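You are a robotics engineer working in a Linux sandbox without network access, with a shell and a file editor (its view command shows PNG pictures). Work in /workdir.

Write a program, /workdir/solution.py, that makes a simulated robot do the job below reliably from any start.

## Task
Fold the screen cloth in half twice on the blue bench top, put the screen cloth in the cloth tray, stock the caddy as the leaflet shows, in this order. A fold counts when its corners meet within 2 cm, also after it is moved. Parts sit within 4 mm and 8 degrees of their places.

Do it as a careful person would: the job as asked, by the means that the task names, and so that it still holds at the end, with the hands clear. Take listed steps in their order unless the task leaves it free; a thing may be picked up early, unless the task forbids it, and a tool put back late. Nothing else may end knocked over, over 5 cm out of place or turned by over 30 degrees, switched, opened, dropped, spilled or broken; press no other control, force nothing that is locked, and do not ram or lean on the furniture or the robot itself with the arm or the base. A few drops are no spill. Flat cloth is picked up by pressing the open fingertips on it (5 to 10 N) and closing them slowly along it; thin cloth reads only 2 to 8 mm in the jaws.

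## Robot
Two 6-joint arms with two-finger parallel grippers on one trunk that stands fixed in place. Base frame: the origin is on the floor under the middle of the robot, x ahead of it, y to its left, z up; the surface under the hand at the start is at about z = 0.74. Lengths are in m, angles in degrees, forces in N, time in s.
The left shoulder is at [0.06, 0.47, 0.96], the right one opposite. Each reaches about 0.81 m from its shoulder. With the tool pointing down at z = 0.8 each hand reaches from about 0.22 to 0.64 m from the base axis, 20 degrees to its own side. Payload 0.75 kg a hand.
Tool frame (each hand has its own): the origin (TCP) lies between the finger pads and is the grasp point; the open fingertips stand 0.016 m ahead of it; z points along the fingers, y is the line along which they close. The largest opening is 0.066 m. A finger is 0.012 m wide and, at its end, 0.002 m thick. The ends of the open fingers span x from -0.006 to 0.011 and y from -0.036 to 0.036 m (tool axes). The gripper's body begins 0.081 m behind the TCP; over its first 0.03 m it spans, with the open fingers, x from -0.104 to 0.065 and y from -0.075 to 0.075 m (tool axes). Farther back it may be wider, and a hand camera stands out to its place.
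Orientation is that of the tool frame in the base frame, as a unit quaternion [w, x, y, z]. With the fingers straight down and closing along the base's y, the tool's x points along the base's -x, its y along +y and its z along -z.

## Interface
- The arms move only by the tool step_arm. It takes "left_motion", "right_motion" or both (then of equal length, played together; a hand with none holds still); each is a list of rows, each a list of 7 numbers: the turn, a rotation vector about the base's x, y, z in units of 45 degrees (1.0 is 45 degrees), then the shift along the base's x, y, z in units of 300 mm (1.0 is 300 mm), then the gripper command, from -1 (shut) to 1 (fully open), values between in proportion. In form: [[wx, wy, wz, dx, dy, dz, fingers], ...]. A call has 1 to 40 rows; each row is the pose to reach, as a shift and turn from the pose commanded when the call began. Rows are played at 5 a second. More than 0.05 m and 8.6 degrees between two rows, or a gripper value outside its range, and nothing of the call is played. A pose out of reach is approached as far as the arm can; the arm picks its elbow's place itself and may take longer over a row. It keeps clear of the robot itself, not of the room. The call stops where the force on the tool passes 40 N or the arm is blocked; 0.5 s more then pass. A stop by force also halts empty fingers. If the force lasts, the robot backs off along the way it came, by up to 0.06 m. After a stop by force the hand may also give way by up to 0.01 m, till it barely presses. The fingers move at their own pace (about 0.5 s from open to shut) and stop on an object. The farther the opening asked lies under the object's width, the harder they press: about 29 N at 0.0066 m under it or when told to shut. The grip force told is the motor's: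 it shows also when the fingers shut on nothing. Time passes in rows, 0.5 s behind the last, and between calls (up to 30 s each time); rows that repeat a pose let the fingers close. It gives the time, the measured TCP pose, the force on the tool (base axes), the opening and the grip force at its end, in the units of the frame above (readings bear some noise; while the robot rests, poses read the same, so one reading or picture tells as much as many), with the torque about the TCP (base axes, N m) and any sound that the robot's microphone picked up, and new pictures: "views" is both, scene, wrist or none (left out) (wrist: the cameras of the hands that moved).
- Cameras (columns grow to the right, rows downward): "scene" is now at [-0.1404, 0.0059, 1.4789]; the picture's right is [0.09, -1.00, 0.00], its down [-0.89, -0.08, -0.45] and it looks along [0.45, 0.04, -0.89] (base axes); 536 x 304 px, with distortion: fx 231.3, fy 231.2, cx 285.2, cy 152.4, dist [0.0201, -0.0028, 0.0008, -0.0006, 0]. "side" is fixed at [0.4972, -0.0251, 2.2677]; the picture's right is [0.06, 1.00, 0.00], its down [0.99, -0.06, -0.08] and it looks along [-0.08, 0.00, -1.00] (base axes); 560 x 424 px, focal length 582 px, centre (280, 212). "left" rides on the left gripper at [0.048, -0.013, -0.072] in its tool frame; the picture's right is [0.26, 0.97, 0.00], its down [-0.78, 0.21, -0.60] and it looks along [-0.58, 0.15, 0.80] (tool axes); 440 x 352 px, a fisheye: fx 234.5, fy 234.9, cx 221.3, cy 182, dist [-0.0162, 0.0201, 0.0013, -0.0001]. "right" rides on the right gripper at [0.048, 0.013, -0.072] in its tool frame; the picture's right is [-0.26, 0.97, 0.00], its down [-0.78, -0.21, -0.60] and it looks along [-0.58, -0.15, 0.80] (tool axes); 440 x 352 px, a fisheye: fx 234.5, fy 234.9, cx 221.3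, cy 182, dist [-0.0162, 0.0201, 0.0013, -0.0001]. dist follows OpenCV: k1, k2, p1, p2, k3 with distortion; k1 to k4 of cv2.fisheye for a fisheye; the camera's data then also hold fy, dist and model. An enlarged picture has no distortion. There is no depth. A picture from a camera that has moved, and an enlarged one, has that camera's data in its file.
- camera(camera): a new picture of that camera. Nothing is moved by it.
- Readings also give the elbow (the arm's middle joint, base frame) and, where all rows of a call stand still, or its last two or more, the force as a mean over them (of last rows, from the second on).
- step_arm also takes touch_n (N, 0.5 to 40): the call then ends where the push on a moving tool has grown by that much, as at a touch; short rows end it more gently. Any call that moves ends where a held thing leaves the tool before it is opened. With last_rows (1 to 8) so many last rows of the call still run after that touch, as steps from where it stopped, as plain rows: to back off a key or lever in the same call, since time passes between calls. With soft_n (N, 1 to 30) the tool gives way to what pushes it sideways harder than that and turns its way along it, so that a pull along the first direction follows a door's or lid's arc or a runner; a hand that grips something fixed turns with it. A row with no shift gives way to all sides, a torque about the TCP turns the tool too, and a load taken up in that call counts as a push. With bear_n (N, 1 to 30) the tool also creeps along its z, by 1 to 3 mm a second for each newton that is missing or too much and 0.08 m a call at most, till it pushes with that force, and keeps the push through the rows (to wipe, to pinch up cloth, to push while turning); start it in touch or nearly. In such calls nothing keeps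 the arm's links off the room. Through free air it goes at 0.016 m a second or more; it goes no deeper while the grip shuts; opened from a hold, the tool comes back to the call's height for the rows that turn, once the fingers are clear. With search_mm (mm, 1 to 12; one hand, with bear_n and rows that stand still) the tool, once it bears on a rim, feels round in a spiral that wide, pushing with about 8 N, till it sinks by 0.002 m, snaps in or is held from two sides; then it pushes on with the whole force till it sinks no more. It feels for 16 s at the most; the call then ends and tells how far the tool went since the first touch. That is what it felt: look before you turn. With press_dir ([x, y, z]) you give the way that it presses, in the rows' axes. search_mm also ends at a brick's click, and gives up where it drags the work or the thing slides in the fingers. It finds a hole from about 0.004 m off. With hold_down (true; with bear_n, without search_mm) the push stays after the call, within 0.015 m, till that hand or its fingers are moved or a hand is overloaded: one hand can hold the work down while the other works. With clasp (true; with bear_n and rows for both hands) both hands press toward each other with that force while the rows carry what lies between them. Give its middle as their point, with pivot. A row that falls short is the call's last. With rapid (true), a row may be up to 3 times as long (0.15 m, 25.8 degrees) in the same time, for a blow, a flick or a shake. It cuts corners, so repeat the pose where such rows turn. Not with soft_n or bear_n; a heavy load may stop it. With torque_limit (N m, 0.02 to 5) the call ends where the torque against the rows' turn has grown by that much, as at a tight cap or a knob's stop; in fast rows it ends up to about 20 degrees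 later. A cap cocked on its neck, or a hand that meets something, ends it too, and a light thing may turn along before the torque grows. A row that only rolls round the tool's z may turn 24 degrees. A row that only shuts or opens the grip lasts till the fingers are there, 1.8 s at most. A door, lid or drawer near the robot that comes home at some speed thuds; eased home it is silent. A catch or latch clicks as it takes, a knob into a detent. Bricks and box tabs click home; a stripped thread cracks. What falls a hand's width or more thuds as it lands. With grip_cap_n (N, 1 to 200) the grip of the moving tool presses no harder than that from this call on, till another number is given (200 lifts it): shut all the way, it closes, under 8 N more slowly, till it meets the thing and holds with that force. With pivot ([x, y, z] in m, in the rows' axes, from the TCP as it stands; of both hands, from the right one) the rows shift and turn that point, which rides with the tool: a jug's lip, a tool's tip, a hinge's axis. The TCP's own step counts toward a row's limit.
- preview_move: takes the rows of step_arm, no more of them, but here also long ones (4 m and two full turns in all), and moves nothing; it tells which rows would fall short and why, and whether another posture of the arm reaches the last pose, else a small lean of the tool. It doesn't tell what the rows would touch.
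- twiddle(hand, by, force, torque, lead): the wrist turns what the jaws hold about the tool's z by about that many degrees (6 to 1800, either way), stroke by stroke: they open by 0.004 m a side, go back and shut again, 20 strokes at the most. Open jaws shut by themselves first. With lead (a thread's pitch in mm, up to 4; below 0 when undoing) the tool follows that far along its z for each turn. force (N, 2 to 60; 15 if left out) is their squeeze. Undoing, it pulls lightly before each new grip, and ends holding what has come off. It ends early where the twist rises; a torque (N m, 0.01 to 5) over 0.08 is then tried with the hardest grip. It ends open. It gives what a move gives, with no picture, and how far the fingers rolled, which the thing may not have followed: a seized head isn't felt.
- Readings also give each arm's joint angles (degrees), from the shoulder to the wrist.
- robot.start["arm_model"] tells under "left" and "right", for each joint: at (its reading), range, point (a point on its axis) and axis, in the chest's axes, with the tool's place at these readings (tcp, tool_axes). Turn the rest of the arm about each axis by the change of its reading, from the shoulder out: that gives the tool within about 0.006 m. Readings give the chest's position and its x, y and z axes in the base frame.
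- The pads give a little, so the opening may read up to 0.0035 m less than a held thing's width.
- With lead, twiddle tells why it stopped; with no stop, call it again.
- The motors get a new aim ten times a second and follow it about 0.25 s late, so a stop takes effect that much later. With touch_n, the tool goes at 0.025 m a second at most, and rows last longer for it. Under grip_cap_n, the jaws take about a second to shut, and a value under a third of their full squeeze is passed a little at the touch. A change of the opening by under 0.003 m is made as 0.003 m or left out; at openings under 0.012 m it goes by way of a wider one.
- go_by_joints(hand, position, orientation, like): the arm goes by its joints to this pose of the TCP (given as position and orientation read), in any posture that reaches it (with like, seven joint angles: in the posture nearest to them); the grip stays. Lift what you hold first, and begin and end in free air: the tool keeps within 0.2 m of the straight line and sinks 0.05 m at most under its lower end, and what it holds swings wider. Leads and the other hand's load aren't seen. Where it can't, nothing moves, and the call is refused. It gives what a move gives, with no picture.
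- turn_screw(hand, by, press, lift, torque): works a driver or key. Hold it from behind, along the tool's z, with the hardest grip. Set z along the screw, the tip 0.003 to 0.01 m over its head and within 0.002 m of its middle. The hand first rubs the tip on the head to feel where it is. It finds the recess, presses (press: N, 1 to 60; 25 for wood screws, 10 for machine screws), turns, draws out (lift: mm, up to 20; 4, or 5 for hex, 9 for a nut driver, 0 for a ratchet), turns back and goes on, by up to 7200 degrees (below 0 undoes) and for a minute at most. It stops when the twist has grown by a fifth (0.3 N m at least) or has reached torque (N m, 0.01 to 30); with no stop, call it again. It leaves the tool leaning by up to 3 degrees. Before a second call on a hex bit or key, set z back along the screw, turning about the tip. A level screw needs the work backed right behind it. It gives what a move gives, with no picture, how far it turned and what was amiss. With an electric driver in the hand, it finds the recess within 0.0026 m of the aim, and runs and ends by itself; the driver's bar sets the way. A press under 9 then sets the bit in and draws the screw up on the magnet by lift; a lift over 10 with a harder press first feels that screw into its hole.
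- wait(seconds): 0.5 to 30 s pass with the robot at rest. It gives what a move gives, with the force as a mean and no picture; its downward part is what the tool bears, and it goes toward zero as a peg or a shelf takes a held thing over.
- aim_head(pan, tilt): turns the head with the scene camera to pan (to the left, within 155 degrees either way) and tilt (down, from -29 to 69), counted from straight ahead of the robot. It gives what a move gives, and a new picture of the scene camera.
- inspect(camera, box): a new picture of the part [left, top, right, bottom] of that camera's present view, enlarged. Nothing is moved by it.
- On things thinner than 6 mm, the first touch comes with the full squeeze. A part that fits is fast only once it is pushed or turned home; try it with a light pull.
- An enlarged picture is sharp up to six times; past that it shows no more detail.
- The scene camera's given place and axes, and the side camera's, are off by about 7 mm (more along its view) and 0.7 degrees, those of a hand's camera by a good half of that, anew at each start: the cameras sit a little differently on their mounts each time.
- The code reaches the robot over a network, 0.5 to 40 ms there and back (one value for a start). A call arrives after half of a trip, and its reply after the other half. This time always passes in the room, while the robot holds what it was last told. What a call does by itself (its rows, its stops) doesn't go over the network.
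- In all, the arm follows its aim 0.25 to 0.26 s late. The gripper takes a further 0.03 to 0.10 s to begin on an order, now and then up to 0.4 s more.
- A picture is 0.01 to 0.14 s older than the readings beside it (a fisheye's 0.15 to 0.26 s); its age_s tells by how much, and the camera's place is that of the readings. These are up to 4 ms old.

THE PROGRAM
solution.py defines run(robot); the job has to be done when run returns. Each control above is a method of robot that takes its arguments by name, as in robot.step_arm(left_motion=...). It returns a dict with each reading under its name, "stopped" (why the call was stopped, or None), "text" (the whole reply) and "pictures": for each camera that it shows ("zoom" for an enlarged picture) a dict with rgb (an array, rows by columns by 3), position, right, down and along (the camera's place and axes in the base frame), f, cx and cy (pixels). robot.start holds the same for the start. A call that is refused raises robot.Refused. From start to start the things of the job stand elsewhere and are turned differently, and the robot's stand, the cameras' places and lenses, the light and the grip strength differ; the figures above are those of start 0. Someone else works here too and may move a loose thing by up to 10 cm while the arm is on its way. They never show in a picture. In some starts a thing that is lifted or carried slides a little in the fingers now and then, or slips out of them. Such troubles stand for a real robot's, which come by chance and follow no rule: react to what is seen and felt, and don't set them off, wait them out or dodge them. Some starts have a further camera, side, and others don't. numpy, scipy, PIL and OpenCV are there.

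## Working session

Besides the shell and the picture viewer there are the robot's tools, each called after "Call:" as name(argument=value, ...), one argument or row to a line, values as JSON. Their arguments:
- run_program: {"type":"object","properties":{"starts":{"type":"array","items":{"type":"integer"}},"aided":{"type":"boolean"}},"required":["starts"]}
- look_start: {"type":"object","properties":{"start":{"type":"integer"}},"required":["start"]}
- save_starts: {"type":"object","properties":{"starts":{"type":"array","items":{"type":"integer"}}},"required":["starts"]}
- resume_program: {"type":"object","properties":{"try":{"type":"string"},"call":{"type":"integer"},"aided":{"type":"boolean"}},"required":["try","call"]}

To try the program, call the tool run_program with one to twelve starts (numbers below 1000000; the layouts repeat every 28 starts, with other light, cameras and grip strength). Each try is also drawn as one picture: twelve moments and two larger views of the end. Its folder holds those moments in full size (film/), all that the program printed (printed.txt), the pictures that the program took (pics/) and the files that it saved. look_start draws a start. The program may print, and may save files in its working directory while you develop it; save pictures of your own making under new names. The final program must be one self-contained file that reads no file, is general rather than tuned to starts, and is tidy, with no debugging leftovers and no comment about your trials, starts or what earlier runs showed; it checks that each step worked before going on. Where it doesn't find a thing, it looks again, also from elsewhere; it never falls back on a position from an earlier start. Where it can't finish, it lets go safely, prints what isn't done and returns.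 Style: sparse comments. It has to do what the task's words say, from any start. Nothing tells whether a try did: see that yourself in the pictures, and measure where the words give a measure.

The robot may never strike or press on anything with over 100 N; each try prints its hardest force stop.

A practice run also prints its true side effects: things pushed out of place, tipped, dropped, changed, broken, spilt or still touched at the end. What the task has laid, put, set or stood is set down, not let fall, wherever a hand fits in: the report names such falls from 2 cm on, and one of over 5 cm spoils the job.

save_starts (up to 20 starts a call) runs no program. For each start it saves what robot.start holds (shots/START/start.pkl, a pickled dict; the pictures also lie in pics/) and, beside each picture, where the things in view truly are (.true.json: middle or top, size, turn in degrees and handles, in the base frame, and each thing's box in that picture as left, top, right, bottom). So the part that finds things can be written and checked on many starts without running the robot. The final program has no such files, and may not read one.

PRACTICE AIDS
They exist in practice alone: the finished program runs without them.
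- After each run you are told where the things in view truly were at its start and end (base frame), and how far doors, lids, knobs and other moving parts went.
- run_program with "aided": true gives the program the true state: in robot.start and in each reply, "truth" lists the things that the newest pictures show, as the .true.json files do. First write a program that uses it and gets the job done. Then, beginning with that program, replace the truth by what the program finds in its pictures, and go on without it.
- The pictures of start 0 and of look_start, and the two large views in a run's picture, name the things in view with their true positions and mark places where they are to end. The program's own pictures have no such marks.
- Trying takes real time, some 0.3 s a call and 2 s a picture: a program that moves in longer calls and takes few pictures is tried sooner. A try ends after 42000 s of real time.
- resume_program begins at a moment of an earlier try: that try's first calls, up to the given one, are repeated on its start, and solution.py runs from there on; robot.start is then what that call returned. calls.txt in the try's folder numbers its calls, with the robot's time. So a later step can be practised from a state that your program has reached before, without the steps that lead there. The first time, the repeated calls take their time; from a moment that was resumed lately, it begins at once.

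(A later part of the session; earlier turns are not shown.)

```bash
cd /workdir && cat src/c_room.py src/c_see.py exp/d_cloth.py
```

```text
def block(low, high, step=0.016):
    sides = [np.linspace(a, b, int(np.ceil((b - a) / step)) + 1) for a, b in zip(low, high)]
    return np.stack(np.meshgrid(*sides), -1).reshape(-1, 3)


FINGER = np.array([[TIP, 0.006, 0.002], [-0.007, 0.013, 0.012], [-0.027, 0.020, 0.022], [-0.037, 0.024, 0.026],
                   [-0.050, 0.030, 0.028], [-0.075, 0.022, 0.028]])
BODY = {hand: np.vstack([block([-0.022, -0.077, -0.074], [0.022, 0.077, -0.074]),
                         block([-0.037, -0.077, -0.094], [0.033, 0.077, -0.094]),
                         block([0.041, y - 0.014, -0.097], [0.069, y + 0.014, -0.069], 0.028),
                         block([-0.115, -0.022, -0.14], [-0.06, 0.022, -0.097], 0.028),
                         *[at(0.037 * toward(np.arange(0, 360, 45)), z) for z in (-0.12, -0.15, -0.18)]])
        for hand, y in zip(HANDS, (-0.016, 0.016))}


def hand_points(hand, gap):
    """Points on the hand's outside, in its tool frame."""
    levels = np.arange(TIP, -0.076, -0.0113)
    wide, thick = (np.interp(-levels, -FINGER[:, 0], FINGER[:, k]) for k in (1, 2))
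    fingers = [np.c_[PAD_X + x * wide, side * (gap / 2 + y * thick), levels]
               for side in (-1, 1) for x, y in ((-1, 0.2), (-1, 1), (0, 1), (1, 1), (1, 0.2))]
    return np.vstack([*fingers, BODY[hand]])


class Solid:
    """An upright box with rounded corners; without sides it is a cylinder."""

    def __init__(self, centre, top, sides=(0, 0), radius=0.0, angle=0.0):
        self.centre, self.top, self.angle = np.array(centre[:2], float), top, angle
        self.half, self.radius = np.array(sides) / 2, radius

    def distance(self, points):
        out = np.abs(spun(points[..., :2] - self.centre, -self.angle)) - self.half
        beside = norm(np.maximum(out, 0)) + np.minimum(out.max(-1), 0) - self.radius
        above = points[..., 2] - self.top
        return np.hypot(np.maximum(beside, 0), np.maximum(above, 0)) + np.minimum(np.maximum(beside, above), 0)


TRUNK = Solid((0, 0), 0.84, (0.36, 1.4))


def clearance(points, solids):
    return min([0.1] + [solid.distance(points).min() for solid in solids])


def swept(hand, poses, gap):
    points = hand_points(hand, gap)
    return np.vstack([points @ axes(pose).T + pose[:3] for pose in poses])


FINGER_RIM = np.array([[0.0108, 0.0068, 0.005], [0.0082, 0.0005, TIP], [-0.0023, 0.0, TIP], [-0.0062, 0.001, 0.005]])


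def find_tips(views):
    """The outer corners of the two open fingertips: tool points and their pixels."""
    view = views[-1]
    (p, R), (c, C) = view.read_tool, view.given
    light = blur(np.log(np.max([v.rgb.max(2) for v in views], axis=0) + 20), 0.7)
    shifts = np.stack(np.meshgrid(*[np.arange(-24, 24.1, 0.5)] * 2), -1).reshape(-1, 2)
    tips, pixels = [], []
    for side in (-1, 1):
        rim = (FINGER_RIM + [0, view.gap / 2, 0]) * [1, side, 1]
        rim_pixels = view.centre + view.f * view.bend((p + rim @ R.T - c) @ C)
        score = 0
        for a, b in zip(rim_pixels[:-1], rim_pixels[1:]):
            out = left_of(unit(b - a)) * -np.sign(cross2(b - a, rim_pixels.mean(0) - a))
            line = np.linspace(a, b, 10)[1:-1] + shifts[:, None]
            score = score + np.minimum(sample(light, line + 1.2 * out) - sample(light, line - 1.2 * out), 0.8).mean(1)
        if score.max() < 0.8:
            return None
        tips.append(rim[1])
        pixels.append(rim_pixels[1] + shifts[score.argmax()])
    return np.array(tips), np.array(pixels)


def yellow(rgb):
    r, g, b = np.moveaxis(rgb, -1, 0)
    return (g - b > 0.2 * g + 12) & (g > 0.64 * r) & (g < 1.08 * r) & (r > 0.42 * np.percentile(r, 97))


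def blue(rgb):
    r, g, b = np.moveaxis(rgb, -1, 0)
    return (b - r > 0.3 * b + 6) & (b > 1.1 * g) & (g > 1.1 * r)


def largest(mask):
    count, labels, stats, _ = cv2.connectedComponentsWithStats(mask.astype(np.uint8))
    return labels == 1 + stats[1:, cv2.CC_STAT_AREA].argmax() if count > 1 else np.zeros_like(mask, bool)


def cloth_rim(view, mask=None):
    """Pixels where the cloth borders on the bench, and their outward directions."""
    rgb = blur(view.rgb, 0.8)
    mask = largest(yellow(rgb)) if mask is None else mask
    contours = cv2.findContours(mask.astype(np.uint8), cv2.RETR_EXTERNAL, cv2.CHAIN_APPROX_NONE)[0]
    if not contours:
        return np.zeros((0, 2)), np.zeros((0, 2))
    rim = gaussian_filter1d(max(contours, key=len)[:, 0].astype(float), 1.5, axis=0, mode="wrap")
    out = left_of(unit(np.roll(rim, -3, 0) - np.roll(rim, 3, 0)))
    steps = np.arange(-4, 4.1, 0.25)
    across = sample(rgb[..., 0] - rgb[..., 2], rim[:, None] + out[:, None] * steps[:, None])
    inner, outer = across[:, :4].mean(1, keepdims=True), across[:, -4:].mean(1, keepdims=True)
    share = np.clip((across - outer) / np.maximum(inner - outer, 1), 0, 1).mean(1)
    good = (sample(blue(rgb).astype(np.float32), rim + 4 * out) > 0.9) & view.shows(rim, 6)
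    return (rim + out * (8.25 * share - 4.125)[:, None])[good], out[good]


def rim_on_bench(view, pixels, out):
    points = view.ground(pixels, CLOTH_Z)
    along = unit(view.ground(pixels + left_of(out), CLOTH_Z) - points)
    normals = left_of(along)
    return points, normals * np.sign((normals * (view.ground(pixels + out, CLOTH_Z) - points)).sum(1))[:, None]


def match_rim(rig, view, scene):
    """Ties a hand camera to the scene camera by the cloth's rim; False if they do not agree."""
    calibration = rig.calibration
    scene_pixels, scene_out = cloth_rim(scene)
    pixels, out = cloth_rim(view)
    if min(len(pixels), len(scene_pixels)) < 60:
        return False
    known, known_normals = rim_on_bench(calibration.place(scene), scene_pixels, scene_out)
    keep = np.linspace(0, len(pixels) - 1, 60).astype(int)
    pixels, out = pixels[keep], out[keep]
    tree = cKDTree(np.c_[known, 0.04 * known_normals])
    before = calibration.x.copy(), list(calibration.terms)
    for reach, spread in ((0.06, 0.02), (0.025, 0.008), (0.012, 0.003)):
        points, normals = rim_on_bench(calibration.place(view), pixels, out)
        distance, nearest = tree.query(np.c_[points, 0.04 * normals])
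        good = distance < reach
        if good.sum() < 20:
            calibration.x, calibration.terms = before
            return False
        calibration.terms = list(before[1])
        calibration.add_shared(view, pixels[good], scene, scene_pixels[nearest[good]], CLOTH_Z, spread,
                               known_normals[nearest[good]])
        calibration.solve(2)
    calibration.place(scene)
    return True


def quad_corners(points, normals):
    """Corners, anticlockwise, of the four-sided rim; None if a side is missing."""
    if len(points) < 40:
        return None
    angle = np.degrees(np.angle(np.exp(4j * np.radians(bearing(normals))).sum())) / 4
    sides = []
    for out in toward(angle + np.array([0, 90, 180, 270])):
        side = points[normals @ out > 0.85]
        if len(side) < 8:
            return None
        sides.append((out, side[np.abs(side @ out - np.median(side @ out)) < 0.02]))
    corners = []
    for pair in zip(sides, sides[1:] + sides[:1]):
        corner = sum(out * np.median(side @ out) for out, side in pair)
        for _ in range(2):
            lines = []
            for out, side in pair:
                if len(side) < 5:
                    return None
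                far = norm(side - corner)
                near = side[far < max(0.07, 2.5 * far.min())].astype(np.float32)
                dx, dy, x, y = cv2.fitLine(near if len(near) > 4 else side.astype(np.float32), cv2.DIST_L1, 0, 1e-4, 1e-3)[:, 0]
                lines.append(([-dy, dx], dx * y - dy * x))
            corner = np.linalg.lstsq(*map(np.array, zip(*lines)), rcond=None)[0]
        corners.append(corner)
    return np.array(corners, float)


HALF = CLOTH_SIDE / 2
EASY_REACH = 0.582


def fingers_at(arm, xy, z, heading, lean=0.0, tilt=0.0):
    """The pose with the fingertips at a point, tilted no more than the reach asks; lean tips the wrist leftward."""
    for tilt in np.arange(tilt, 41, 2.5):
        R = turn(at(toward(heading) * -np.radians(lean), 0)) @ axes([0, 0, 0, heading, tilt, 0])
        pose = pose_of(at(xy, z + 0.005 * np.sin(np.radians(tilt))) - R @ [PAD_X, 0, TIP], R)
        if arm.stretch(pose) < EASY_REACH:
            break
    return pose


class Frame:
    """Plane axes of the folded cloth: u along the strip toward the tray, v toward its closed edge."""

    def __init__(self, origin, angle):
        self.origin, self.angle = np.array(origin[:2], float), angle
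        self.u = toward(angle)
        self.v = left_of(self.u)

    def xy(self, s, t=0.0):
        return self.origin + np.multiply.outer(s, self.u) + np.multiply.outer(t, self.v)

    def local(self, xy):
        return spun(np.asarray(xy)[..., :2] - self.origin, -self.angle)


def hanging(rig, middle, z, angle, span=CLOTH_SIDE - 0.036):
    """Both hands at the ends of the cloth's middle line."""
    return {hand: fingers_at(rig.arms[hand], middle + toward(angle) * side * span / 2, z, angle + 90 + 90 * side)
            for hand, side in zip(HANDS, (1, -1))}


LAYING = np.array([[-0.105, 0.175], [-0.100, 0.150], [-0.075, 0.125], [0.0, 0.065], [0.050, 0.028], [0.075, 0.014]])


def left_at(rig, frame, s, t, z, lean=0.0):
    return fingers_at(rig.arms["left"], frame.xy(s, t), z, frame.angle - 90, lean, 5.0)


def strip_merit(rig, frame, solids, edge):
    """The least clearance of cloth and hands for the folds at this place, less a toll for long reaches."""
    outline = frame.xy(*block([-HALF, -0.08, 0], [HALF, 0.075, 0], 0.02)[:, :2].T)
    room = [clearance(at(outline, CLOTH_Z), solids) + 0.005, outline[:, 0].min() - edge + 0.02]
    if min(room) < 0.005:
        return min(room) - 1
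    lays = [hanging(rig, frame.xy(0, t), BENCH + z, frame.angle) for t, z in LAYING[[0, 3, 5]]]
    steps = [("left", 0.064, [left_at(rig, frame, s, t, BENCH, lean) for s, t, lean in (
        (0.027 - HALF, 0, -2), (HALF - 0.016, -0.04, 2), (HALF - 0.026, 0, 4))]),
        ("left", 0.03, [left_at(rig, frame, HALF - s, 0, BENCH + z, 25) for s, z in ((0.06, 0.018), (0.03, 0.04))])]
    steps += [(hand, 0.05, [lay[hand] for lay in lays]) for hand in HANDS]
    toll = 0
    for hand, gap, poses in steps:
        room.append(clearance(swept(hand, poses, gap), solids))
        toll += max(0, max(pose[4] for pose in poses) - 12) ** 2 * 3e-5 + max(0, max(map(rig.arms[hand].stretch, poses)) - EASY_REACH)
    return min(*room, 0.03) - toll


def plan_strip(rig, near, solids, edge):
    def merit(place):
        return strip_merit(rig, Frame(place[:2], place[2]), solids, edge)
    places = block([0.32, near[1] - 0.09, 0], [0.5, near[1] + 0.09, 0], 0.03)
    found = [max((place + [0, 0, angle] for place in places), key=merit) for angle in (30, 42, 54, 66, 78)]
    for step in (0.015, 0.008, 0.004):
        changes = block([-1] * 3, [1] * 3, 1) * [step, step, 400 * step]
        found = [max(place + changes, key=merit) for place in found]
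    best = max(found, key=merit)
    return Frame(best[:2], best[2]), merit(best)


def touch_down(rig, poses, gap, force):
    rig.arrive({hand: raised(pose, 0.009) for hand, pose in poses.items()}, dict.fromkeys(poses, gap))
    log("  miss", *[1000 * (tip_of(pose) - tip_of(rig.pose(hand))) for hand, pose in poses.items()])
    return rig.press(poses, force)


def rake(rig, way, gap, to=0.0, lead=0.0, roll=0.0, rows=8, cap=20):
    """Closes the left hand so that its rear finger strokes along way while the other stays."""
    steps = []
    for part in np.r_[np.arange(1, rows + 1) / rows, 1, 1]:
        tip = at(-left_of(way), 0) * roll * part
        shift = at(way * ((gap - to) / 2 * part + lead * min(1, 3 * part)), 0) + np.cross(np.radians(tip), TIP * UP)
        steps.append([*tip, *shift, gap + (to - gap) * part])
    return rig.push({"left": steps}, grip_cap_n=cap)


def tip_of(pose):
    return pose[:3] + axes(pose) @ [PAD_X, 0, TIP]


def follow(rig, stops, span, **options):
    poses = [hanging(rig, *stop, span) for stop in stops]
    return rig.move({hand: [pose[hand] for pose in poses] for hand in HANDS}, **options)


def pinch(rig, poses, gap, force, spy=lambda tag: 0):
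    """Presses the fingertips on the cloth and closes them, one hand after the other."""
    touch_down(rig, poses, gap, force)
    spy("touch")
    for hand in poses:
        for rows in (6, 1, 1):
            if not rig.grip({hand: 0.0}, rows=rows, rest=2, grip_cap_n=20)["stopped"]:
                break
            rig.press({hand: poses[hand]}, force - 3)


def pinch_line(rig, left, right, gap=0.04, force=7, slack=0.01, spy=lambda tag: 0):
    """Pinches the cloth 18 mm inside both points and lifts it a little; gives the middle, angle and span to carry it by."""
    middle, angle, span = (left + right) / 2, bearing(left - right), norm(left - right) - 0.036
    pinch(rig, hanging(rig, middle, CLOTH_Z, angle, span), gap, force, spy)
    spy("shut")
    span = norm(tip_of(rig.pose("left")) - tip_of(rig.pose("right"))) - slack
    slacken(rig, angle, slack)
    return middle, angle, span


def slacken(rig, angle, slack):
    rig.push({hand: [[0, 0, 0, *toward(angle) * side * slack / 2 * k, z, 0] for k, z in ((0.6, 0.005), (1, 0.012), (1, 0.02))]
              for hand, side in zip(HANDS, (-1, 1))})


def put_back(rig, middle, angle, span, gap):
    follow(rig, [(middle, BENCH + 0.006, angle)], span, pace=0.008)
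    rig.grip(dict.fromkeys(HANDS, gap), rows=4, grip_cap_n=200)
    follow(rig, [(middle, BENCH + 0.06, angle)], span)


def first_fold(rig, left, right, frame, way=1, slack=0.01, taut=True, spy=lambda tag: 0, **how):
    laying = LAYING * [way, 1]
    middle, angle, span = pinch_line(rig, left, right, slack=slack, spy=spy, **how)
    if min(map(rig.gap, HANDS)) < 0.001:
        return put_back(rig, middle, angle, span, 0.04)
    follow(rig, [(middle, BENCH + z, angle) for z in (0.04, 0.1, 0.175)], span, pace=0.015)
    gaps = [rig.gap(hand) for hand in HANDS]
    over = frame.xy(0, laying[0, 0])
    follow(rig, [(middle + (over - middle) * k, BENCH + 0.175, angle + (frame.angle - angle) * k)
                 for k in np.linspace(0.2, 1, 5)], span, pace=0.02, rest=4)
    spy("hang")
    follow(rig, [(frame.xy(0, t), BENCH + z, frame.angle) for t, z in laying[1:-1]], span, pace=0.012, rest=0)
    span += slack * taut
    follow(rig, [(frame.xy(0, laying[-1, 0]), BENCH + laying[-1, 1], frame.angle)], span, pace=0.008)
    rig.grip(dict.fromkeys(HANDS, 0.05), rows=3, grip_cap_n=200)
    follow(rig, [(frame.xy(0, laying[-1, 0]), BENCH + z, frame.angle) for z in (0.06, 0.16)], span)
    return gaps


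def spread_out(rig, left, right, frame):
    """Lifts the cloth by two points 3 cm inside one edge and lays it flat round the frame's origin."""
    for gap, force in ((0.04, 5), (0.036, 7), (0.042, 5), (0.038, 8)):
        middle, angle, span = pinch_line(rig, left, right, gap, force)
        log("P", gap, force, [rig.gap(hand) for hand in HANDS])
        if all(0.001 < rig.gap(hand) < 0.0033 for hand in HANDS):
            break
        put_back(rig, middle, angle, span, gap)
    else:
        return None
    over = frame.xy(0, HALF)
    follow(rig, [(middle + (over - middle) * k, BENCH + z, angle + (frame.angle - angle) * k)
                 for k, z in ((0, 0.04), (0.3, 0.15), (0.7, 0.26), (1, 0.30))], span, pace=0.02, rest=6)
    gaps = [rig.gap(hand) for hand in HANDS]
    follow(rig, [(frame.xy(0, t), BENCH + z, frame.angle)
                 for t, z in ((HALF + 0.01, 0.27), (0.13, 0.24), (0, 0.125), (-0.095, 0.035), (-0.115, 0.014))], span, pace=0.015)
    rig.grip(dict.fromkeys(HANDS, 0.03), rows=3, grip_cap_n=200)
    follow(rig, [(frame.xy(0, t), BENCH + z, frame.angle) for t, z in ((-0.125, 0.03), (-0.11, 0.08), (-0.06, 0.16))], span, pace=0.015)
    return gaps


def draw_top(rig, frame, s, t, by, gap=0.05, force=5):
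    """Draws the top layer along u with one finger, while the other stands on the bench beyond s."""
    touch_down(rig, {"left": left_at(rig, frame, s + 0.016 - gap / 2, t, CLOTH_Z + 0.002, 2.5)}, gap, force)
    rake(rig, frame.u, gap, gap - by, 0.003, 0.5, 4, 200)
    rig.move({"left": raised(rig.pose("left"), 0.04)}, pace=0.012)


def take_end(rig, frame, s, t, side, roll=2, ramp=2, lead=0.010, force=4, off=0.005, gap=0.064):
    """Gathers all layers at the end s; side is 1 at the end toward u and -1 at the other."""
    pose = left_at(rig, frame, s + side * (off - gap / 2), t, CLOTH_Z + 0.001, side * roll)
    rig.move({"left": raised(pose, 0.08)}, {"left": gap})
    touch_down(rig, {"left": pose}, gap, force)
    if not rake(rig, -side * frame.u, gap, 0.0, lead, ramp):
        rig.grip({"left": 0.0}, rest=2)
    rig.push({"left": [[0, 0, 0, 0, 0, z, 0] for z in (0.004, 0.008, 0.012, 0.012)]})
    if rig.gap("left") > 0.0072:
        g = rig.gap("left")
        rig.grip({"left": 0.0}, rest=3, grip_cap_n=200)
        log("T squeeze", g, rig.gap("left"), rig.reading["left_grip_force"])
    return frame.local(rig.pose("left")[:3] + axes(rig.pose("left")) @ [PAD_X, 0, TIP])


def turn_over(rig, frame, held, goal, lean=25, peak=0.105, low=0.018):
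    (s0, t0), (s1, t1) = held, goal

    def at_(s, z, share):
        return left_at(rig, frame, s, np.interp(s, [s0, s1 - 0.05], [t0, t1]), BENCH + z, lean * share)
    rig.move({"left": [at_(s0 + 0.01, 0.035, 0), at_(s0 + 0.045, 0.075, 0.2), at_((s0 + s1) / 2, peak, 0.5)]}, pace=0.015)
    gap = rig.gap("left")
    rig.move({"left": [at_(s1 - 0.05, 0.075, 0.8), at_(s1 - 0.015, low + 0.017, 1), at_(s1, low, 1)]}, pace=0.012)
    rig.move({"left": at_(s1 + 0.006, low + 0.008, 1)}, {"left": 0.03}, pace=0.003, grip_cap_n=200)
    rig.move({"left": [at_(s1 + 0.03, 0.04, 1), at_(s1 + 0.06, 0.09, 1)]}, pace=0.008)
    return gap


def carry_over(rig, frame, held, goal, height=0.075):
    """Draws the packet from held, in frame, to the origin of the frame goal."""
    start, floor = frame.xy(*held), BENCH + 0.005
    stops = [(start + frame.u * 0.01, BENCH + 0.04, 0), (start + (goal.origin - start) * 0.2, BENCH + height, 0.4),
             (goal.xy(-0.1), BENCH + height, 1), (goal.xy(-0.03), floor + 0.04, 1), (goal.origin, floor + 0.016, 1)]
    rig.move({"left": [left_at(rig, Frame(xy, frame.angle + (goal.angle - frame.angle) * k), 0, 0, z)
                       for xy, z, k in stops]}, pace=0.012)
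    gap = rig.gap("left")
    rig.grip({"left": 0.03}, rows=4, rest=2, grip_cap_n=200)
    rig.move({"left": raised(rig.pose("left"), 0.1)}, pace=0.015)
    return gap




def hang_strip(rig, frame, held, goal):
    start = frame.xy(*held)
    stops = [(start - frame.u * 0.01, 0.05, 0), (start + (goal.xy(0.005) - start) * 0.5, 0.17, 0.5), (goal.xy(0.005), 0.305, 1)]
    rig.move({"left": [left_at(rig, Frame(xy, frame.angle + (goal.angle - frame.angle) * k), 0, 0, BENCH + z)
                       for xy, z, k in stops]}, pace=0.015, rest=10)


def lay_half(rig, goal, length, over=0.0, lead=0.02):
    """Lays the free half of the hanging strip from the origin of goal on, against u."""
    laid = HALF + over
    rig.move({"left": [left_at(rig, goal, s, 0, BENCH + z) for s, z in (
        (0.005, length + 0.012), (-0.015, length - 0.002), (-0.03 - lead, length - 0.03), (-laid - lead, length - laid + 0.005))]},
        pace=0.012, rest=2)


def lay_back(rig, frame, s, t, low=0.012, opening=0.064):
    """Brings the held end back to s over the lower half and lets the gathered end unroll."""
    here = frame.local(tip_of(rig.pose("left")))
    rig.move({"left": [left_at(rig, frame, s + ds, t + (here[1] - t) * k, BENCH + z) for ds, z, k in (
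        (-0.075, 0.095, 0.5), (-0.035, 0.07, 0), (-0.012, 0.04, 0), (0, low, 0))]}, pace=0.012, rest=2)
    shot(rig, "held", frame.xy(s - 0.02, t), 0.11)
    unroll(rig, frame.u, opening)


def unroll(rig, way, opening):
    rig.push({"left": [[0, 0, 0, *way * opening / 2 * k, 0, opening * k] for k in np.r_[np.arange(1, 9) / 8, 1, 1]]}, grip_cap_n=200)
    rig.move({"left": raised(rig.pose("left"), 0.08)}, pace=0.015)
```

```bash
cd /workdir && cat exp/d_two.py exp/dbg.py exp/tru.py exp/com0.py exp/e28.py; cat tools/ru.sh tools/mk.sh
```

```text
ABREAST = 0.118
SPLAY = 29


def fingers_at(arm, xy, z, heading, lean=0.0, tilt=0.0, level=False):
    """The pose with the fingertips at a point, inclined no more than the reach asks.

    lean tips the wrist leftward; with level, the reach may not put one fingertip over the other.
    """
    inward = -toward(heading if level else arm.outward(xy))
    given = turn(at(toward(heading) * -np.radians(lean), 0)) @ axes([0, 0, 0, heading, tilt, 0])
    for more in np.arange(0, 46 - tilt, 1.5):
        R = turn(at(left_of(inward) * np.radians(more), 0)) @ given
        tcp = at(xy, z + 0.005 * abs(R[2, 0])) - R @ [PAD_X, 0, TIP]
        if norm(tcp - R[:, 2] * arm.hand_length - arm.shoulder) < EASY_REACH:
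            break
    return pose_of(tcp, R)


def incline(pose):
    return np.degrees(np.arccos(-axes(pose)[2, 2]))


def hanging(rig, middle, z, angle, span=CLOTH_SIDE - 0.036):
    """Both hands at the ends of the cloth's middle line."""
    return {hand: fingers_at(rig.arms[hand], middle + toward(angle) * side * span / 2, z, angle + 90 + 90 * side, level=z < BENCH + 0.01)
            for hand, side in zip(HANDS, (1, -1))}


def abreast(rig, frame, s, t, z, span=ABREAST, lean=0.0):
    """Both hands across the strip, splayed to clear each other; lean tips the wrists along u."""
    return {hand: fingers_at(rig.arms[hand], frame.xy(s, t + side * span / 2), z, frame.angle - 90 * side, lean * side, SPLAY,
                             z < BENCH + 0.01)
            for hand, side in zip(HANDS, (1, -1))}


def merit_of(rig, outline, steps, solids, edge):
    """The least clearance of cloth and hands, less a toll for long reaches."""
    room = [clearance(at(outline, CLOTH_Z), solids) + 0.005, outline[:, 0].min() - edge + 0.005]
    if min(room) < 0.005:
        return min(room) - 1
    toll = 0
    for gap, free, stations in steps():
        for hand in stations[0]:
            poses = [station[hand] for station in stations]
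            room.append(clearance(swept(hand, poses, gap), solids))
            toll += max(0, max(map(incline, poses)) - free) ** 2 * 3e-5
            toll += max(0, max(map(rig.arms[hand].stretch, poses)) - EASY_REACH)
    return min(*room, 0.03) - toll


def strip_merit(rig, frame, solids, edge):
    outline = frame.xy(*block([-HALF - 0.008, -0.08, 0], [HALF, 0.075, 0], 0.02)[:, :2].T)
    return merit_of(rig, outline, lambda: [
        (0.05, 12, [hanging(rig, frame.xy(0, t), BENCH + z, frame.angle) for t, z in LAYING[[0, 3, 5]]]),
        (0.064, SPLAY, [abreast(rig, frame, s - HALF, 0, BENCH) for s in (0.027, 0.04)])], solids, edge)


def packet_merit(rig, frame, solids, edge):
    outline = frame.xy(*block([-0.012, -0.085, 0], [HALF + 0.02, 0.085, 0], 0.02)[:, :2].T)
    return merit_of(rig, outline, lambda: [
        (0.05, SPLAY, [abreast(rig, frame, s, 0, BENCH + z) for s, z in ((0, 0.295), (0.17, 0.11), (0.03, 0.01))]),
        (0.064, 12, [{"left": left_at(rig, frame, s, 0, BENCH)} for s in (0.027, 0.06)])], solids, edge)


def best_frame(merit, low, high, angles):
    def value(place):
        return merit(Frame(place[:2], place[2]))
    places = block([*low, 0], [*high, 0], 0.03)
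    found = [max((place + [0, 0, angle] for place in places), key=value) for angle in angles]
    for step in (0.015, 0.008, 0.004):
        changes = block([-1] * 3, [1] * 3, 1) * [step, step, 400 * step]
        found = [max(place + changes, key=value) for place in found]
    best = max(found, key=value)
    return Frame(best[:2], best[2]), value(best)


def plan_two(rig, near, solids, edge):
    return (best_frame(lambda f: strip_merit(rig, f, solids, edge), [0.34, near[1] - 0.06], [0.5, near[1] + 0.09], (18, 30, 42, 54)),
            best_frame(lambda f: packet_merit(rig, f, solids, edge) - 1e-4 * f.angle, [0.24, near[1] - 0.09], [0.36, near[1] + 0.06], (-30, -12, 6)))


def rake(rig, hands, way, gap, to=0.0, lead=0.0, roll=0.0, rows=8, cap=20):
    """Closes the hands so that the rear finger strokes along way while the other stays."""
    steps = []
    for part in np.r_[np.arange(1, rows + 1) / rows, 1, 1]:
        tip = at(-left_of(way), 0) * roll * part
        shift = at(way * ((gap - to) / 2 * part + lead * min(1, 3 * part)), 0) + np.cross(np.radians(tip), TIP * UP)
        steps.append([*tip, *shift, gap + (to - gap) * part])
    return rig.push(dict.fromkeys(hands, steps), grip_cap_n=cap)


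def together(rig, stations, gaps=None, **options):
    return rig.move({hand: [station[hand] for station in stations] for hand in stations[0]}, gaps, **options)


def take_across(rig, frame, s, t, roll=2.5, ramp=2, lead=0.008, force=5, off=0.006, gap=0.064):
    """Both hands gather the two layers at the strip's near end s; gives where they hold it."""
    poses = abreast(rig, frame, s - off + gap / 2, t, CLOTH_Z + 0.001, lean=-roll)
    together(rig, [abreast(rig, frame, s + gap / 2, t, BENCH + z, span) for z, span in ((0.16, 0.24), (0.07, 0.14))], dict.fromkeys(HANDS, gap))
    touch_down(rig, poses, gap, force)
    shot(rig, "touch", frame.xy(s + 0.03, t), 0.11)
    if not rake(rig, HANDS, frame.u, gap, 0.0, lead, ramp):
        rig.grip(dict.fromkeys(HANDS, 0.0), rest=2)
    log("T shut", [rig.gap(hand) for hand in HANDS])
    slacken(rig, frame.angle + 90, 0.006)
    left, right = (frame.local(tip_of(rig.pose(hand))) for hand in HANDS)
    return (left + right) / 2, norm(left - right)


def between(a, b, share):
    return Frame(a.origin + (b.origin - a.origin) * share, a.angle + (b.angle - a.angle) * share)
import os,time,pickle
np.set_printoptions(precision=4,suppress=True,linewidth=200)
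_LOG=open('log.txt','w',buffering=1)
def log(*a): print(*a,file=_LOG)
START=int(os.getcwd().split('start')[-1].split('_')[0]); K=START//28
class Spy:
    def __init__(s,rb): s.rb=rb; s.start=rb.start; s.Refused=rb.Refused; s.T={t['name']:t for t in rb.start.get('truth',[])}; s.T0=dict(s.T); s.n=0
    def __getattr__(s,n):
        def f(**k):
            r=getattr(s.rb,n)(**k); s.n+=1
            for t in r.get('truth',[]) or []: s.T[t['name']]=t
            if r.get('stopped'): log('STOP call',s.n,r['stopped'])
            elif n=='step_arm' and any(w in r['text'] for w in('short','reach','could not','limit')): log('SHORT call',s.n,[l[max(0,max(l.find(w) for w in('short','reach','limit'))-100):][:200] for l in r['text'].split('\n') if any(w in l for w in('short','reach','could not','limit'))][0][-200:])
            return r
        return f
def st(rig,tag,*hs):
    for h in hs or HANDS: log(tag,'#',rig.robot.n,h,rig.pose(h).round(3),'gap',rig.gap(h),'F',rig.reading[h+'_force'],rig.reading[h+'_grip_force'])
def tc(rig): return np.array(rig.robot.T['screen cloth']['own_corners'])

_push=Rig.push
def _p(self,steps,**k):
    r=_push(self,steps,**k)
    for h,p in steps.items():
        if np.size(p)==7: log('  step',h,'%.1f got %.1f roll %.1f'%(p[5]*1000,(self.pose(h)[2]-0.74)*1000,self.pose(h)[5]),self.reading[h+'_force'])
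    return r
Rig.push=_p
def true_solids(T,D=0):
    P={'solvent bottle':[(75,19),(93,10),(106,5)],'screen spray':[(80,16),(93,11),(108,7)],'air blower':[(52,22),(66,17),(108,7)]}
    S=[Solid(np.array(t['centre'][:2])+D,0.74+z/1000,radius=r/1000) for n,t in T.items() if n.split()[-1] in('bottle','spray','tube','blower','brush','torch','tub') for z,r in P.get(n,[(t['size'][2]*1000,t['size'][0]*500)])]
    t=T['cleaning caddy']; S.append(Solid(np.array(t['centre'][:2])+D,0.769,t['size'][:2],0,t['yaw']))
    b=np.array(T['blue bench top']['top'][:2]); t=T.get('cloth tray inside',{'top':b+[-.15,.335],'yaw':0})
    S.append(Solid(np.array(t['top'][:2])+D,0.765,(.22,.22),0,t['yaw']))
    return S+[TRUNK], b[0]-0.345
PARK={'left':np.array([0.35,0.52,1.04,0,0,0]),'right':np.array([0.32,-0.6,1.04,0,0,0])}
def box(c,r,z=0.74): return at(np.asarray(c)[:2]+np.array([[r,r],[r,-r],[-r,r],[-r,-r]]),z)
def corners_now(rig,scene):
    rig.calibration.place(scene); return quad_corners(*rim_on_bench(scene,*cloth_rim(scene)))
def tip_pose(xy,z,heading,tilt=0,lean=(0,0)):
    R=turn([*np.radians(lean),0])@axes([0,0,0,heading,tilt,0]); return pose_of(at(xy,z+0.005*abs(np.sin(np.radians(tilt))))-R@[PAD_X,0,TIP],R)
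def prepare(rig):
    rig.move(PARK,{h:FULL_GAP for h in HANDS},pace=0.04); rig.aim_head(0,50)
    c=np.array(rig.robot.T0['screen cloth']['centre'][:2]); scene=rig.zoom(box(c,0.19)); keep(rig,'a',scene)
    for h,s in(('right',-1),('left',1)):
        a=rig.arms[h]; V=[]
        for i,(dx,dy,z,tw,tilt,roll) in enumerate(((-0.01,0.19,0.92,-10,0,0),(-0.12,0.16,0.99,-25,10,8),(-0.13,0.1,0.91,30,0,-8),(-0.19,-0.04,0.96,-15,12,0))):
            xy=np.array([max(0.27,c[0]+dx),c[1]+s*dy]); d=xy-a.shoulder[:2]; xy=a.shoulder[:2]+unit(d)*min(norm(d),0.55)
            rig.move({h:np.array([*xy,z,bearing(c-xy)+s*tw,tilt,s*roll])},rest=3,pace=0.04); V.append(rig.wrist(h)); keep(rig,h+str(i),V[-1])
        rig.calibration.add_tips(V[-1],*find_tips(V))
        log(h,[match_rim(rig,v,scene) for v in V]); rig.move({h:[raised(rig.pose(h),0.06),PARK[h]]},pace=0.04)
    C=corners_now(rig,scene); T=tc(rig)[:,:2]
    log('corner err',np.array([C[norm(C-t).argmin()]-t for t in T]).ravel()*1000)
    return scene,np.array([C[norm(C-t).argmin()] for t in T])
def shot(rig,tag,c,r,z=0.75):
    v=rig.zoom(box(c,r,z)); cv2.imwrite('s_%s.png'%tag,v.rgb[...,::-1].astype(np.uint8)); return v
def wshot(rig,tag,h):
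    v=rig.wrist(h); cv2.imwrite('s_%s.png'%tag,v.rgb[...,::-1].astype(np.uint8)); return v


KEEP={}
def state(rig,f,tag,D):
    t=rig.robot.T['screen cloth']; Q=np.array(t['own_corners']); L=np.c_[f.local(Q[:,:2]+D),Q[:,2]-0.741]*1000; R=(L-L[0]*[1,1,0])
    m=1000*norm(Q[:,None]-Q).max(); log('R',dict(tag=tag,L=L.round().astype(int).tolist(),top=t['top_z'],open=t['lies_open']))
    return L/1000, ' '.join('(%.0f %.0f %.0f)'%tuple(r) for r in R[[3,2,1]])+' max %.0f top %.0f'%(m,t['top_z']*1000-740)
def keep(rig,tag,v,**k):
    cv2.imwrite('s_%s.png'%tag,v.rgb[...,::-1].astype(np.uint8)); d=dict(v.__dict__); d['rgb']=v.rgb.astype(np.uint8)
    KEEP[tag]=dict(view=d,truth=dict(rig.robot.T),**k); pickle.dump(KEEP,open('keep.pkl','wb'))
def aside(rig):
    p=rig.pose('left'); rig.move({'left':[np.r_[p[:2],max(p[2],0.88),p[3:]],np.r_[PARK['left'][:3],p[3]*0.5,0,0]]},pace=0.04)


def begin(robot):
    rig=Rig(Spy(robot)); scene,C=prepare(rig); T0=tc(rig)[:,:2]
    follow(rig,[(C.mean(0),BENCH+0.16,bearing(C[0]+C[3]-C[1]-C[2]))],0.3,rest=3)
    for h in HANDS: v=rig.wrist(h); keep(rig,h+'h',v); log(h,match_rim(rig,v,scene))
    C=corners_now(rig,scene); C=np.array([C[norm(C-t).argmin()] for t in T0]); D=(C-T0).mean(0)
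    return rig,C,D
def close_up(rig,tag,xy,heading,z=0.10,back=0.11,r=0.035,**k):
    rig.move({'left':fingers_at(rig.arms['left'],xy-toward(heading)*back,BENCH+z,heading)},{'left':FULL_GAP},rest=3)
    v=rig.wrist('left'); keep(rig,tag+'w',v,**k); px=v.pixel(box(xy,r,0.745)); half=v.size/2*np.clip((np.ptp(px,axis=0)/v.size).max(),1/6,1)
    m=np.clip((px.min(0)+px.max(0))/2,half,v.size-half); keep(rig,tag+'z',rig.wrist('left',np.r_[m-half,m+half]),**k)
def done(rig): rig.aim_head(150,-25)
mm=lambda a:' '.join('(%s)'%' '.join('%.0f'%(1000*v) for v in r) for r in a)
def park(rig):
    rig.move({h:[rig.pose(h)+[0,0.03*s,0.06,0,0,0],rig.pose(h)+[0,0.12*s,0.14,0,0,0],PARK[h]] for h,s in zip(HANDS,(1,-1))},pace=0.04)
def run(robot):
    rng=np.random.default_rng(START+28); ch=lambda *a:a[rng.integers(len(a))]
    rig,C,D=begin(robot); S,edge=true_solids(rig.robot.T,D); F=Frame(C.mean(0),bearing(C[0]+C[3]-C[1]-C[2]))
    (f,_),(pk,_)=plan_two(rig,C.mean(0),S,edge); log('T plan',f.origin.round(2),round(f.angle),pk.origin.round(2),round(pk.angle))
    g=first_fold(rig,(C[0]+C[3])/2-F.v*0.003,(C[1]+C[2])/2-F.v*0.003,f,gap=0.04,force=8); park(rig)
    def look(tag,r=0.17,s=0,I=[0,1,2,3],z=0.75):
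        keep(rig,tag,rig.zoom(box(f.xy(s),r,z)),D=D,f=(f.origin,f.angle),I=I); t=rig.robot.T['screen cloth']; Q=tc(rig)[I]; L=np.c_[f.local(Q[:,:2]+D),Q[:,2]-0.741]; R=(L-L[0]*[1,1,0])
        return L,mm(R[1:])+' max %.0f top %.0f len %.0f'%(1000*norm(Q[:,None]-Q).max(),t['top_z']*1000-740,1000*(f.local(t['centre'][:2]+D)[0]-L[:,0].mean()))
    L,_=look('c'); o=lambda L:mm([(L[3]-L[0])[:2],(L[2]-L[1])[:2]]); log('T f1',o(L))
    if not g or np.abs(np.r_[L[3]-L[0],L[2]-L[1]]).max()>0.03: return
    roll,force=ch(2,3.5),ch(4,7); end=L[[1,2],0].min(); t0=L[[1,2],1].mean()
    held,span=take_across(rig,f,end,t0+0.074,roll=roll,force=force); log('T take',roll,force,[rig.gap(h) for h in HANDS],mm([held-[end,t0],[span]]))
    for h in HANDS: wshot(rig,'t'+h,h)
    a=Frame(f.xy(*held),f.angle); f=pk; I=[3,0,1,2]
    together(rig,[abreast(rig,between(a,pk,k),0,0,BENCH+z,span) for k,z in((0,0.05),(0.1,0.14),(0.3,0.23),(0.55,0.295),(0.8,0.295),(1,0.295))],pace=0.015,rest=6)
    L,_=look('hang',0.15,0,I,0.87); log('T hang',[rig.gap(h) for h in HANDS],mm(L))
    together(rig,[abreast(rig,f,s,0,BENCH+z,span) for s,z in((0.005,0.275),(0.025,0.258),(0.05,0.232),(0.11,0.17),(0.17,0.11))],pace=0.012,rest=2)
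    L,txt=look('half',0.13,0.07,I); log('T  half',mm(L))
    s=L[:2,0].mean()+0.042; t=L[:2,1].mean()+0.074; low=ch(0.010,0.02)
    together(rig,[abreast(rig,f,s+ds,t*k,BENCH+z,span) for ds,z,k in((0.09,0.10,0.3),(0.045,0.075,0.8),(0.015,0.04,1),(0,low,1))],pace=0.012,rest=2)
    L,txt=look('held',0.11,0.075,I); log('T  held',low,txt)
    op=ch(0.035,0.064)
    rig.push({h:[[0,0,0,*-f.u*op/2*k,0,op*k] for k in np.r_[np.arange(1,9)/8,1,1]] for h in HANDS},grip_cap_n=200); park(rig)
    L,txt=look('g',0.11,0.075,I); log('T f2',op,txt)
#!/bin/sh
for d in /workdir/runs/$1_*; do echo ${d##*start}; grep -E "^($2) " $d/log.txt | sed "s/'//g; s/  */ /g; s/, / /g; s/: /=/g; s/np.float64//g; s/\.\([] ]\)/\1/g" | cut -c1-${3:-170}; done
#!/bin/sh
cd /workdir; cat src/[abc]*_*.py exp/dbg.py "$@" > solution.py; python3 tools/lint.py
```

```bash
cd /workdir && cat tools/pl2.py tools/off.py tools/tab2.py; pip list 2>/dev/null | head -40; cat exp/e23.py
```

```text
from off import *
import numpy as np
G=load('/workdir/exp/d_cloth.py','/workdir/exp/d_two.py','/workdir/exp/tru.py')
for n in range(int(sys.argv[1]),28,2):
    T=truth(n); rig=G['Rig'](Rb(n)); S,edge=G['true_solids'](T); t=time.time()
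    (f,m),(g,k)=G['plan_two'](rig,np.array(T['screen cloth']['centre'][:2]),S,edge)
    tl=lambda st:[max(G['incline'](s[h]) for s in st) for h in('left','right')]
    print(n,'strip %.3f %.3f %.0f m %.0f'%(*f.origin,f.angle,m*1000),'lay tilt %.0f %.0f'%tuple(tl([G['hanging'](rig,f.xy(0,t),.74+z,f.angle) for t,z in G['LAYING']])),'grasp %.0f %.0f'%tuple(tl([G['abreast'](rig,f,-.11,0,.74)])),'| packet %.3f %.3f %.0f m %.0f'%(*g.origin,g.angle,k*1000),'%.0fs'%(time.time()-t),flush=True)
import sys,pickle,glob,time; sys.path.insert(0,'/workdir/tools')
from tab2 import truth
def load(*extra):
    G={}
    for f in sorted(glob.glob('/workdir/src/[a-z]_*.py'))+list(extra): exec(compile(open(f).read(),f,'exec'),G)
    return G
class Rb:
    def __init__(s,n): s.start=pickle.load(open(f'/workdir/shots/{n}/start.pkl','rb'))
def views(G,run,start):
    K=pickle.load(open(f'/workdir/runs/{run}_start{start}/keep.pkl','rb'))
    for k in K.values():
        v=G['View'].__new__(G['View']); v.__dict__.update(k['view']); v.rgb=v.rgb.astype('float32'); k['view']=v
    return K
import json,glob,numpy as np
np.set_printoptions(precision=2,suppress=True,linewidth=200)
def truth(s):
    T={}
    for f in glob.glob(f'/workdir/shots/{s}/pics/*.true.json'):
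        d=json.load(open(f)); d=d if isinstance(d,list) else d.get('things',d.get('truth'))
        for t in d: T[t['name']]=t
    return T
if __name__=='__main__':
  for s in range(28):
    T=truth(s); C=np.array(T['screen cloth']['own_corners'])[:,:2]; c=C.mean(0)
    L=(C[0]+C[3])/2; R=(C[1]+C[2])/2; e=(R-L)/np.linalg.norm(R-L); L=L+e*.016; R=R-e*.016
    P=[(np.linalg.norm(np.array(t['centre'][:2])-R),n) for n,t in T.items() if n.split()[-1] in('bottle','spray','tube','blower','brush','torch','tub')]
    b=T['blue bench top']; bc=b.get('centre',b.get('top')); g=lambda n:(lambda t:t.get('centre',t.get('top',[0,0])))(T.get(n,{})); tr=g('cloth tray inside'); ca=g('cleaning caddy')
    ymax=max(t['centre'][1] for n,t in T.items() if n.split()[-1] in('bottle','spray','tube','blower','brush','torch','tub'))
    print(s,'c',c,'yaw %3.0f'%(np.degrees(np.arctan2(e[1],e[0]))+90),'reach L %.2f R %.2f'%(np.linalg.norm(L-[.06,.47]),np.linalg.norm(R-[.06,-.47])),'part %.3f'%min(P)[0],'ymax %.2f'%ymax,'edge %.2f'%(bc[0]-.345),'tray',np.array(tr[:2]),'caddy',np.array(ca[:2]))
def run(robot):
    rng=np.random.default_rng(START+23); ch=lambda *a:a[rng.integers(len(a))]
    rig,C,D=begin(robot); S,edge=true_solids(rig.robot.T,D); F=Frame(C.mean(0),bearing(C[0]+C[3]-C[1]-C[2]))
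    f,m=plan_strip(rig,C.mean(0),S,edge); g=first_fold(rig,(C[0]+C[3])/2-F.v*0.003,(C[1]+C[2])/2-F.v*0.003,f,gap=0.04,force=8)
    rig.move({h:[rig.pose(h)+[0,0.1*s,0.05,0,0,0],PARK[h]] for h,s in zip(HANDS,(1,-1))},pace=0.04)
    def look(tag,r=0.17,s=0):
        keep(rig,tag,rig.zoom(box(f.xy(s),r)),D=D,f=(f.origin,f.angle)); return state(rig,f,tag,D)
    def near(tag,L,dh,**k): close_up(rig,tag,f.xy(*L[:2]),f.angle-90+dh,D=D,f=(f.origin,f.angle),**k)
    L,_=look('c'); o=lambda L:'%s %s'%(((L[3]-L[0])[:2]*1000).round(),((L[2]-L[1])[:2]*1000).round()); log('T f1',o(L))
    if not g or np.abs(np.r_[L[3]-L[0],L[2]-L[1]]).max()>0.02: return done(rig)
    near('c0',L[0],0,z=0.09,back=0.02); near('c1',L[1],0,z=0.13,back=0.03)
    if ch(0,1):
        by=0.007-(L[3,0]-L[0,0]); draw_top(rig,f,max(L[0,0],L[3,0]),L[0,1]+0.035,np.clip(by+0.003,0.006,0.016)); aside(rig); L,_=look('k0'); log('T skew %.0f'%(by*1000),o(L))
    end=min(L[1,0],L[2,0]); inset=ch(0.05,0.07); far=ch(0.006,0.012,0.018); held=take_end(rig,f,end,L[[1,2],1].mean()+inset,-1); g0=rig.gap('left')
    tgt=(L[0]+L[3])/2; g=turn_over(rig,f,held,(tgt[0]-(held[0]-end)+far,tgt[1]+held[1]-L[[1,2],1].mean())); aside(rig)
    L,txt=look('g',0.11,0.075); log('T f2',inset,far,g0,g,txt); near('g0',L[0],0,z=0.09,back=0.02); near('g1',L[0],-45,z=0.09,back=0.04)
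    if np.ptp(L[:,:2],axis=0).max()>0.06: return done(rig)
    if L[1,0]<L[0,0]-0.012:
        by=L[0,0]-L[1,0]-0.004; draw_top(rig,f,L[:,0].max(),L[1,1]+0.025,np.clip(by,0.008,0.02),gap=0.064); aside(rig); L,txt=look('h',0.11,0.075); log('T tight %.0f'%(by*1000),txt)
    tray=S[-2]; inset=ch(0.05,0.07); lead=ch(0.0,0.005); held=take_end(rig,f,L[:,0].max(),L[:,1].mean()+inset,1,roll=4,ramp=4,lead=lead,force=5,off=0.006); g0=rig.gap('left')
    goal=Frame(tray.centre+[0.075-inset,0.08-(L[:,0].max()-held[0])],90); g=carry_over(rig,f,held,goal); f=Frame(tray.centre,90)
    rig.move({'left':PARK['left']+[0,0.15,0,0,0,0]}); L,txt=look('j',0.13); log('T tray',inset,lead,g0,g,txt); near('j0',L[0],0,z=0.1,back=0.02); done(rig)
```

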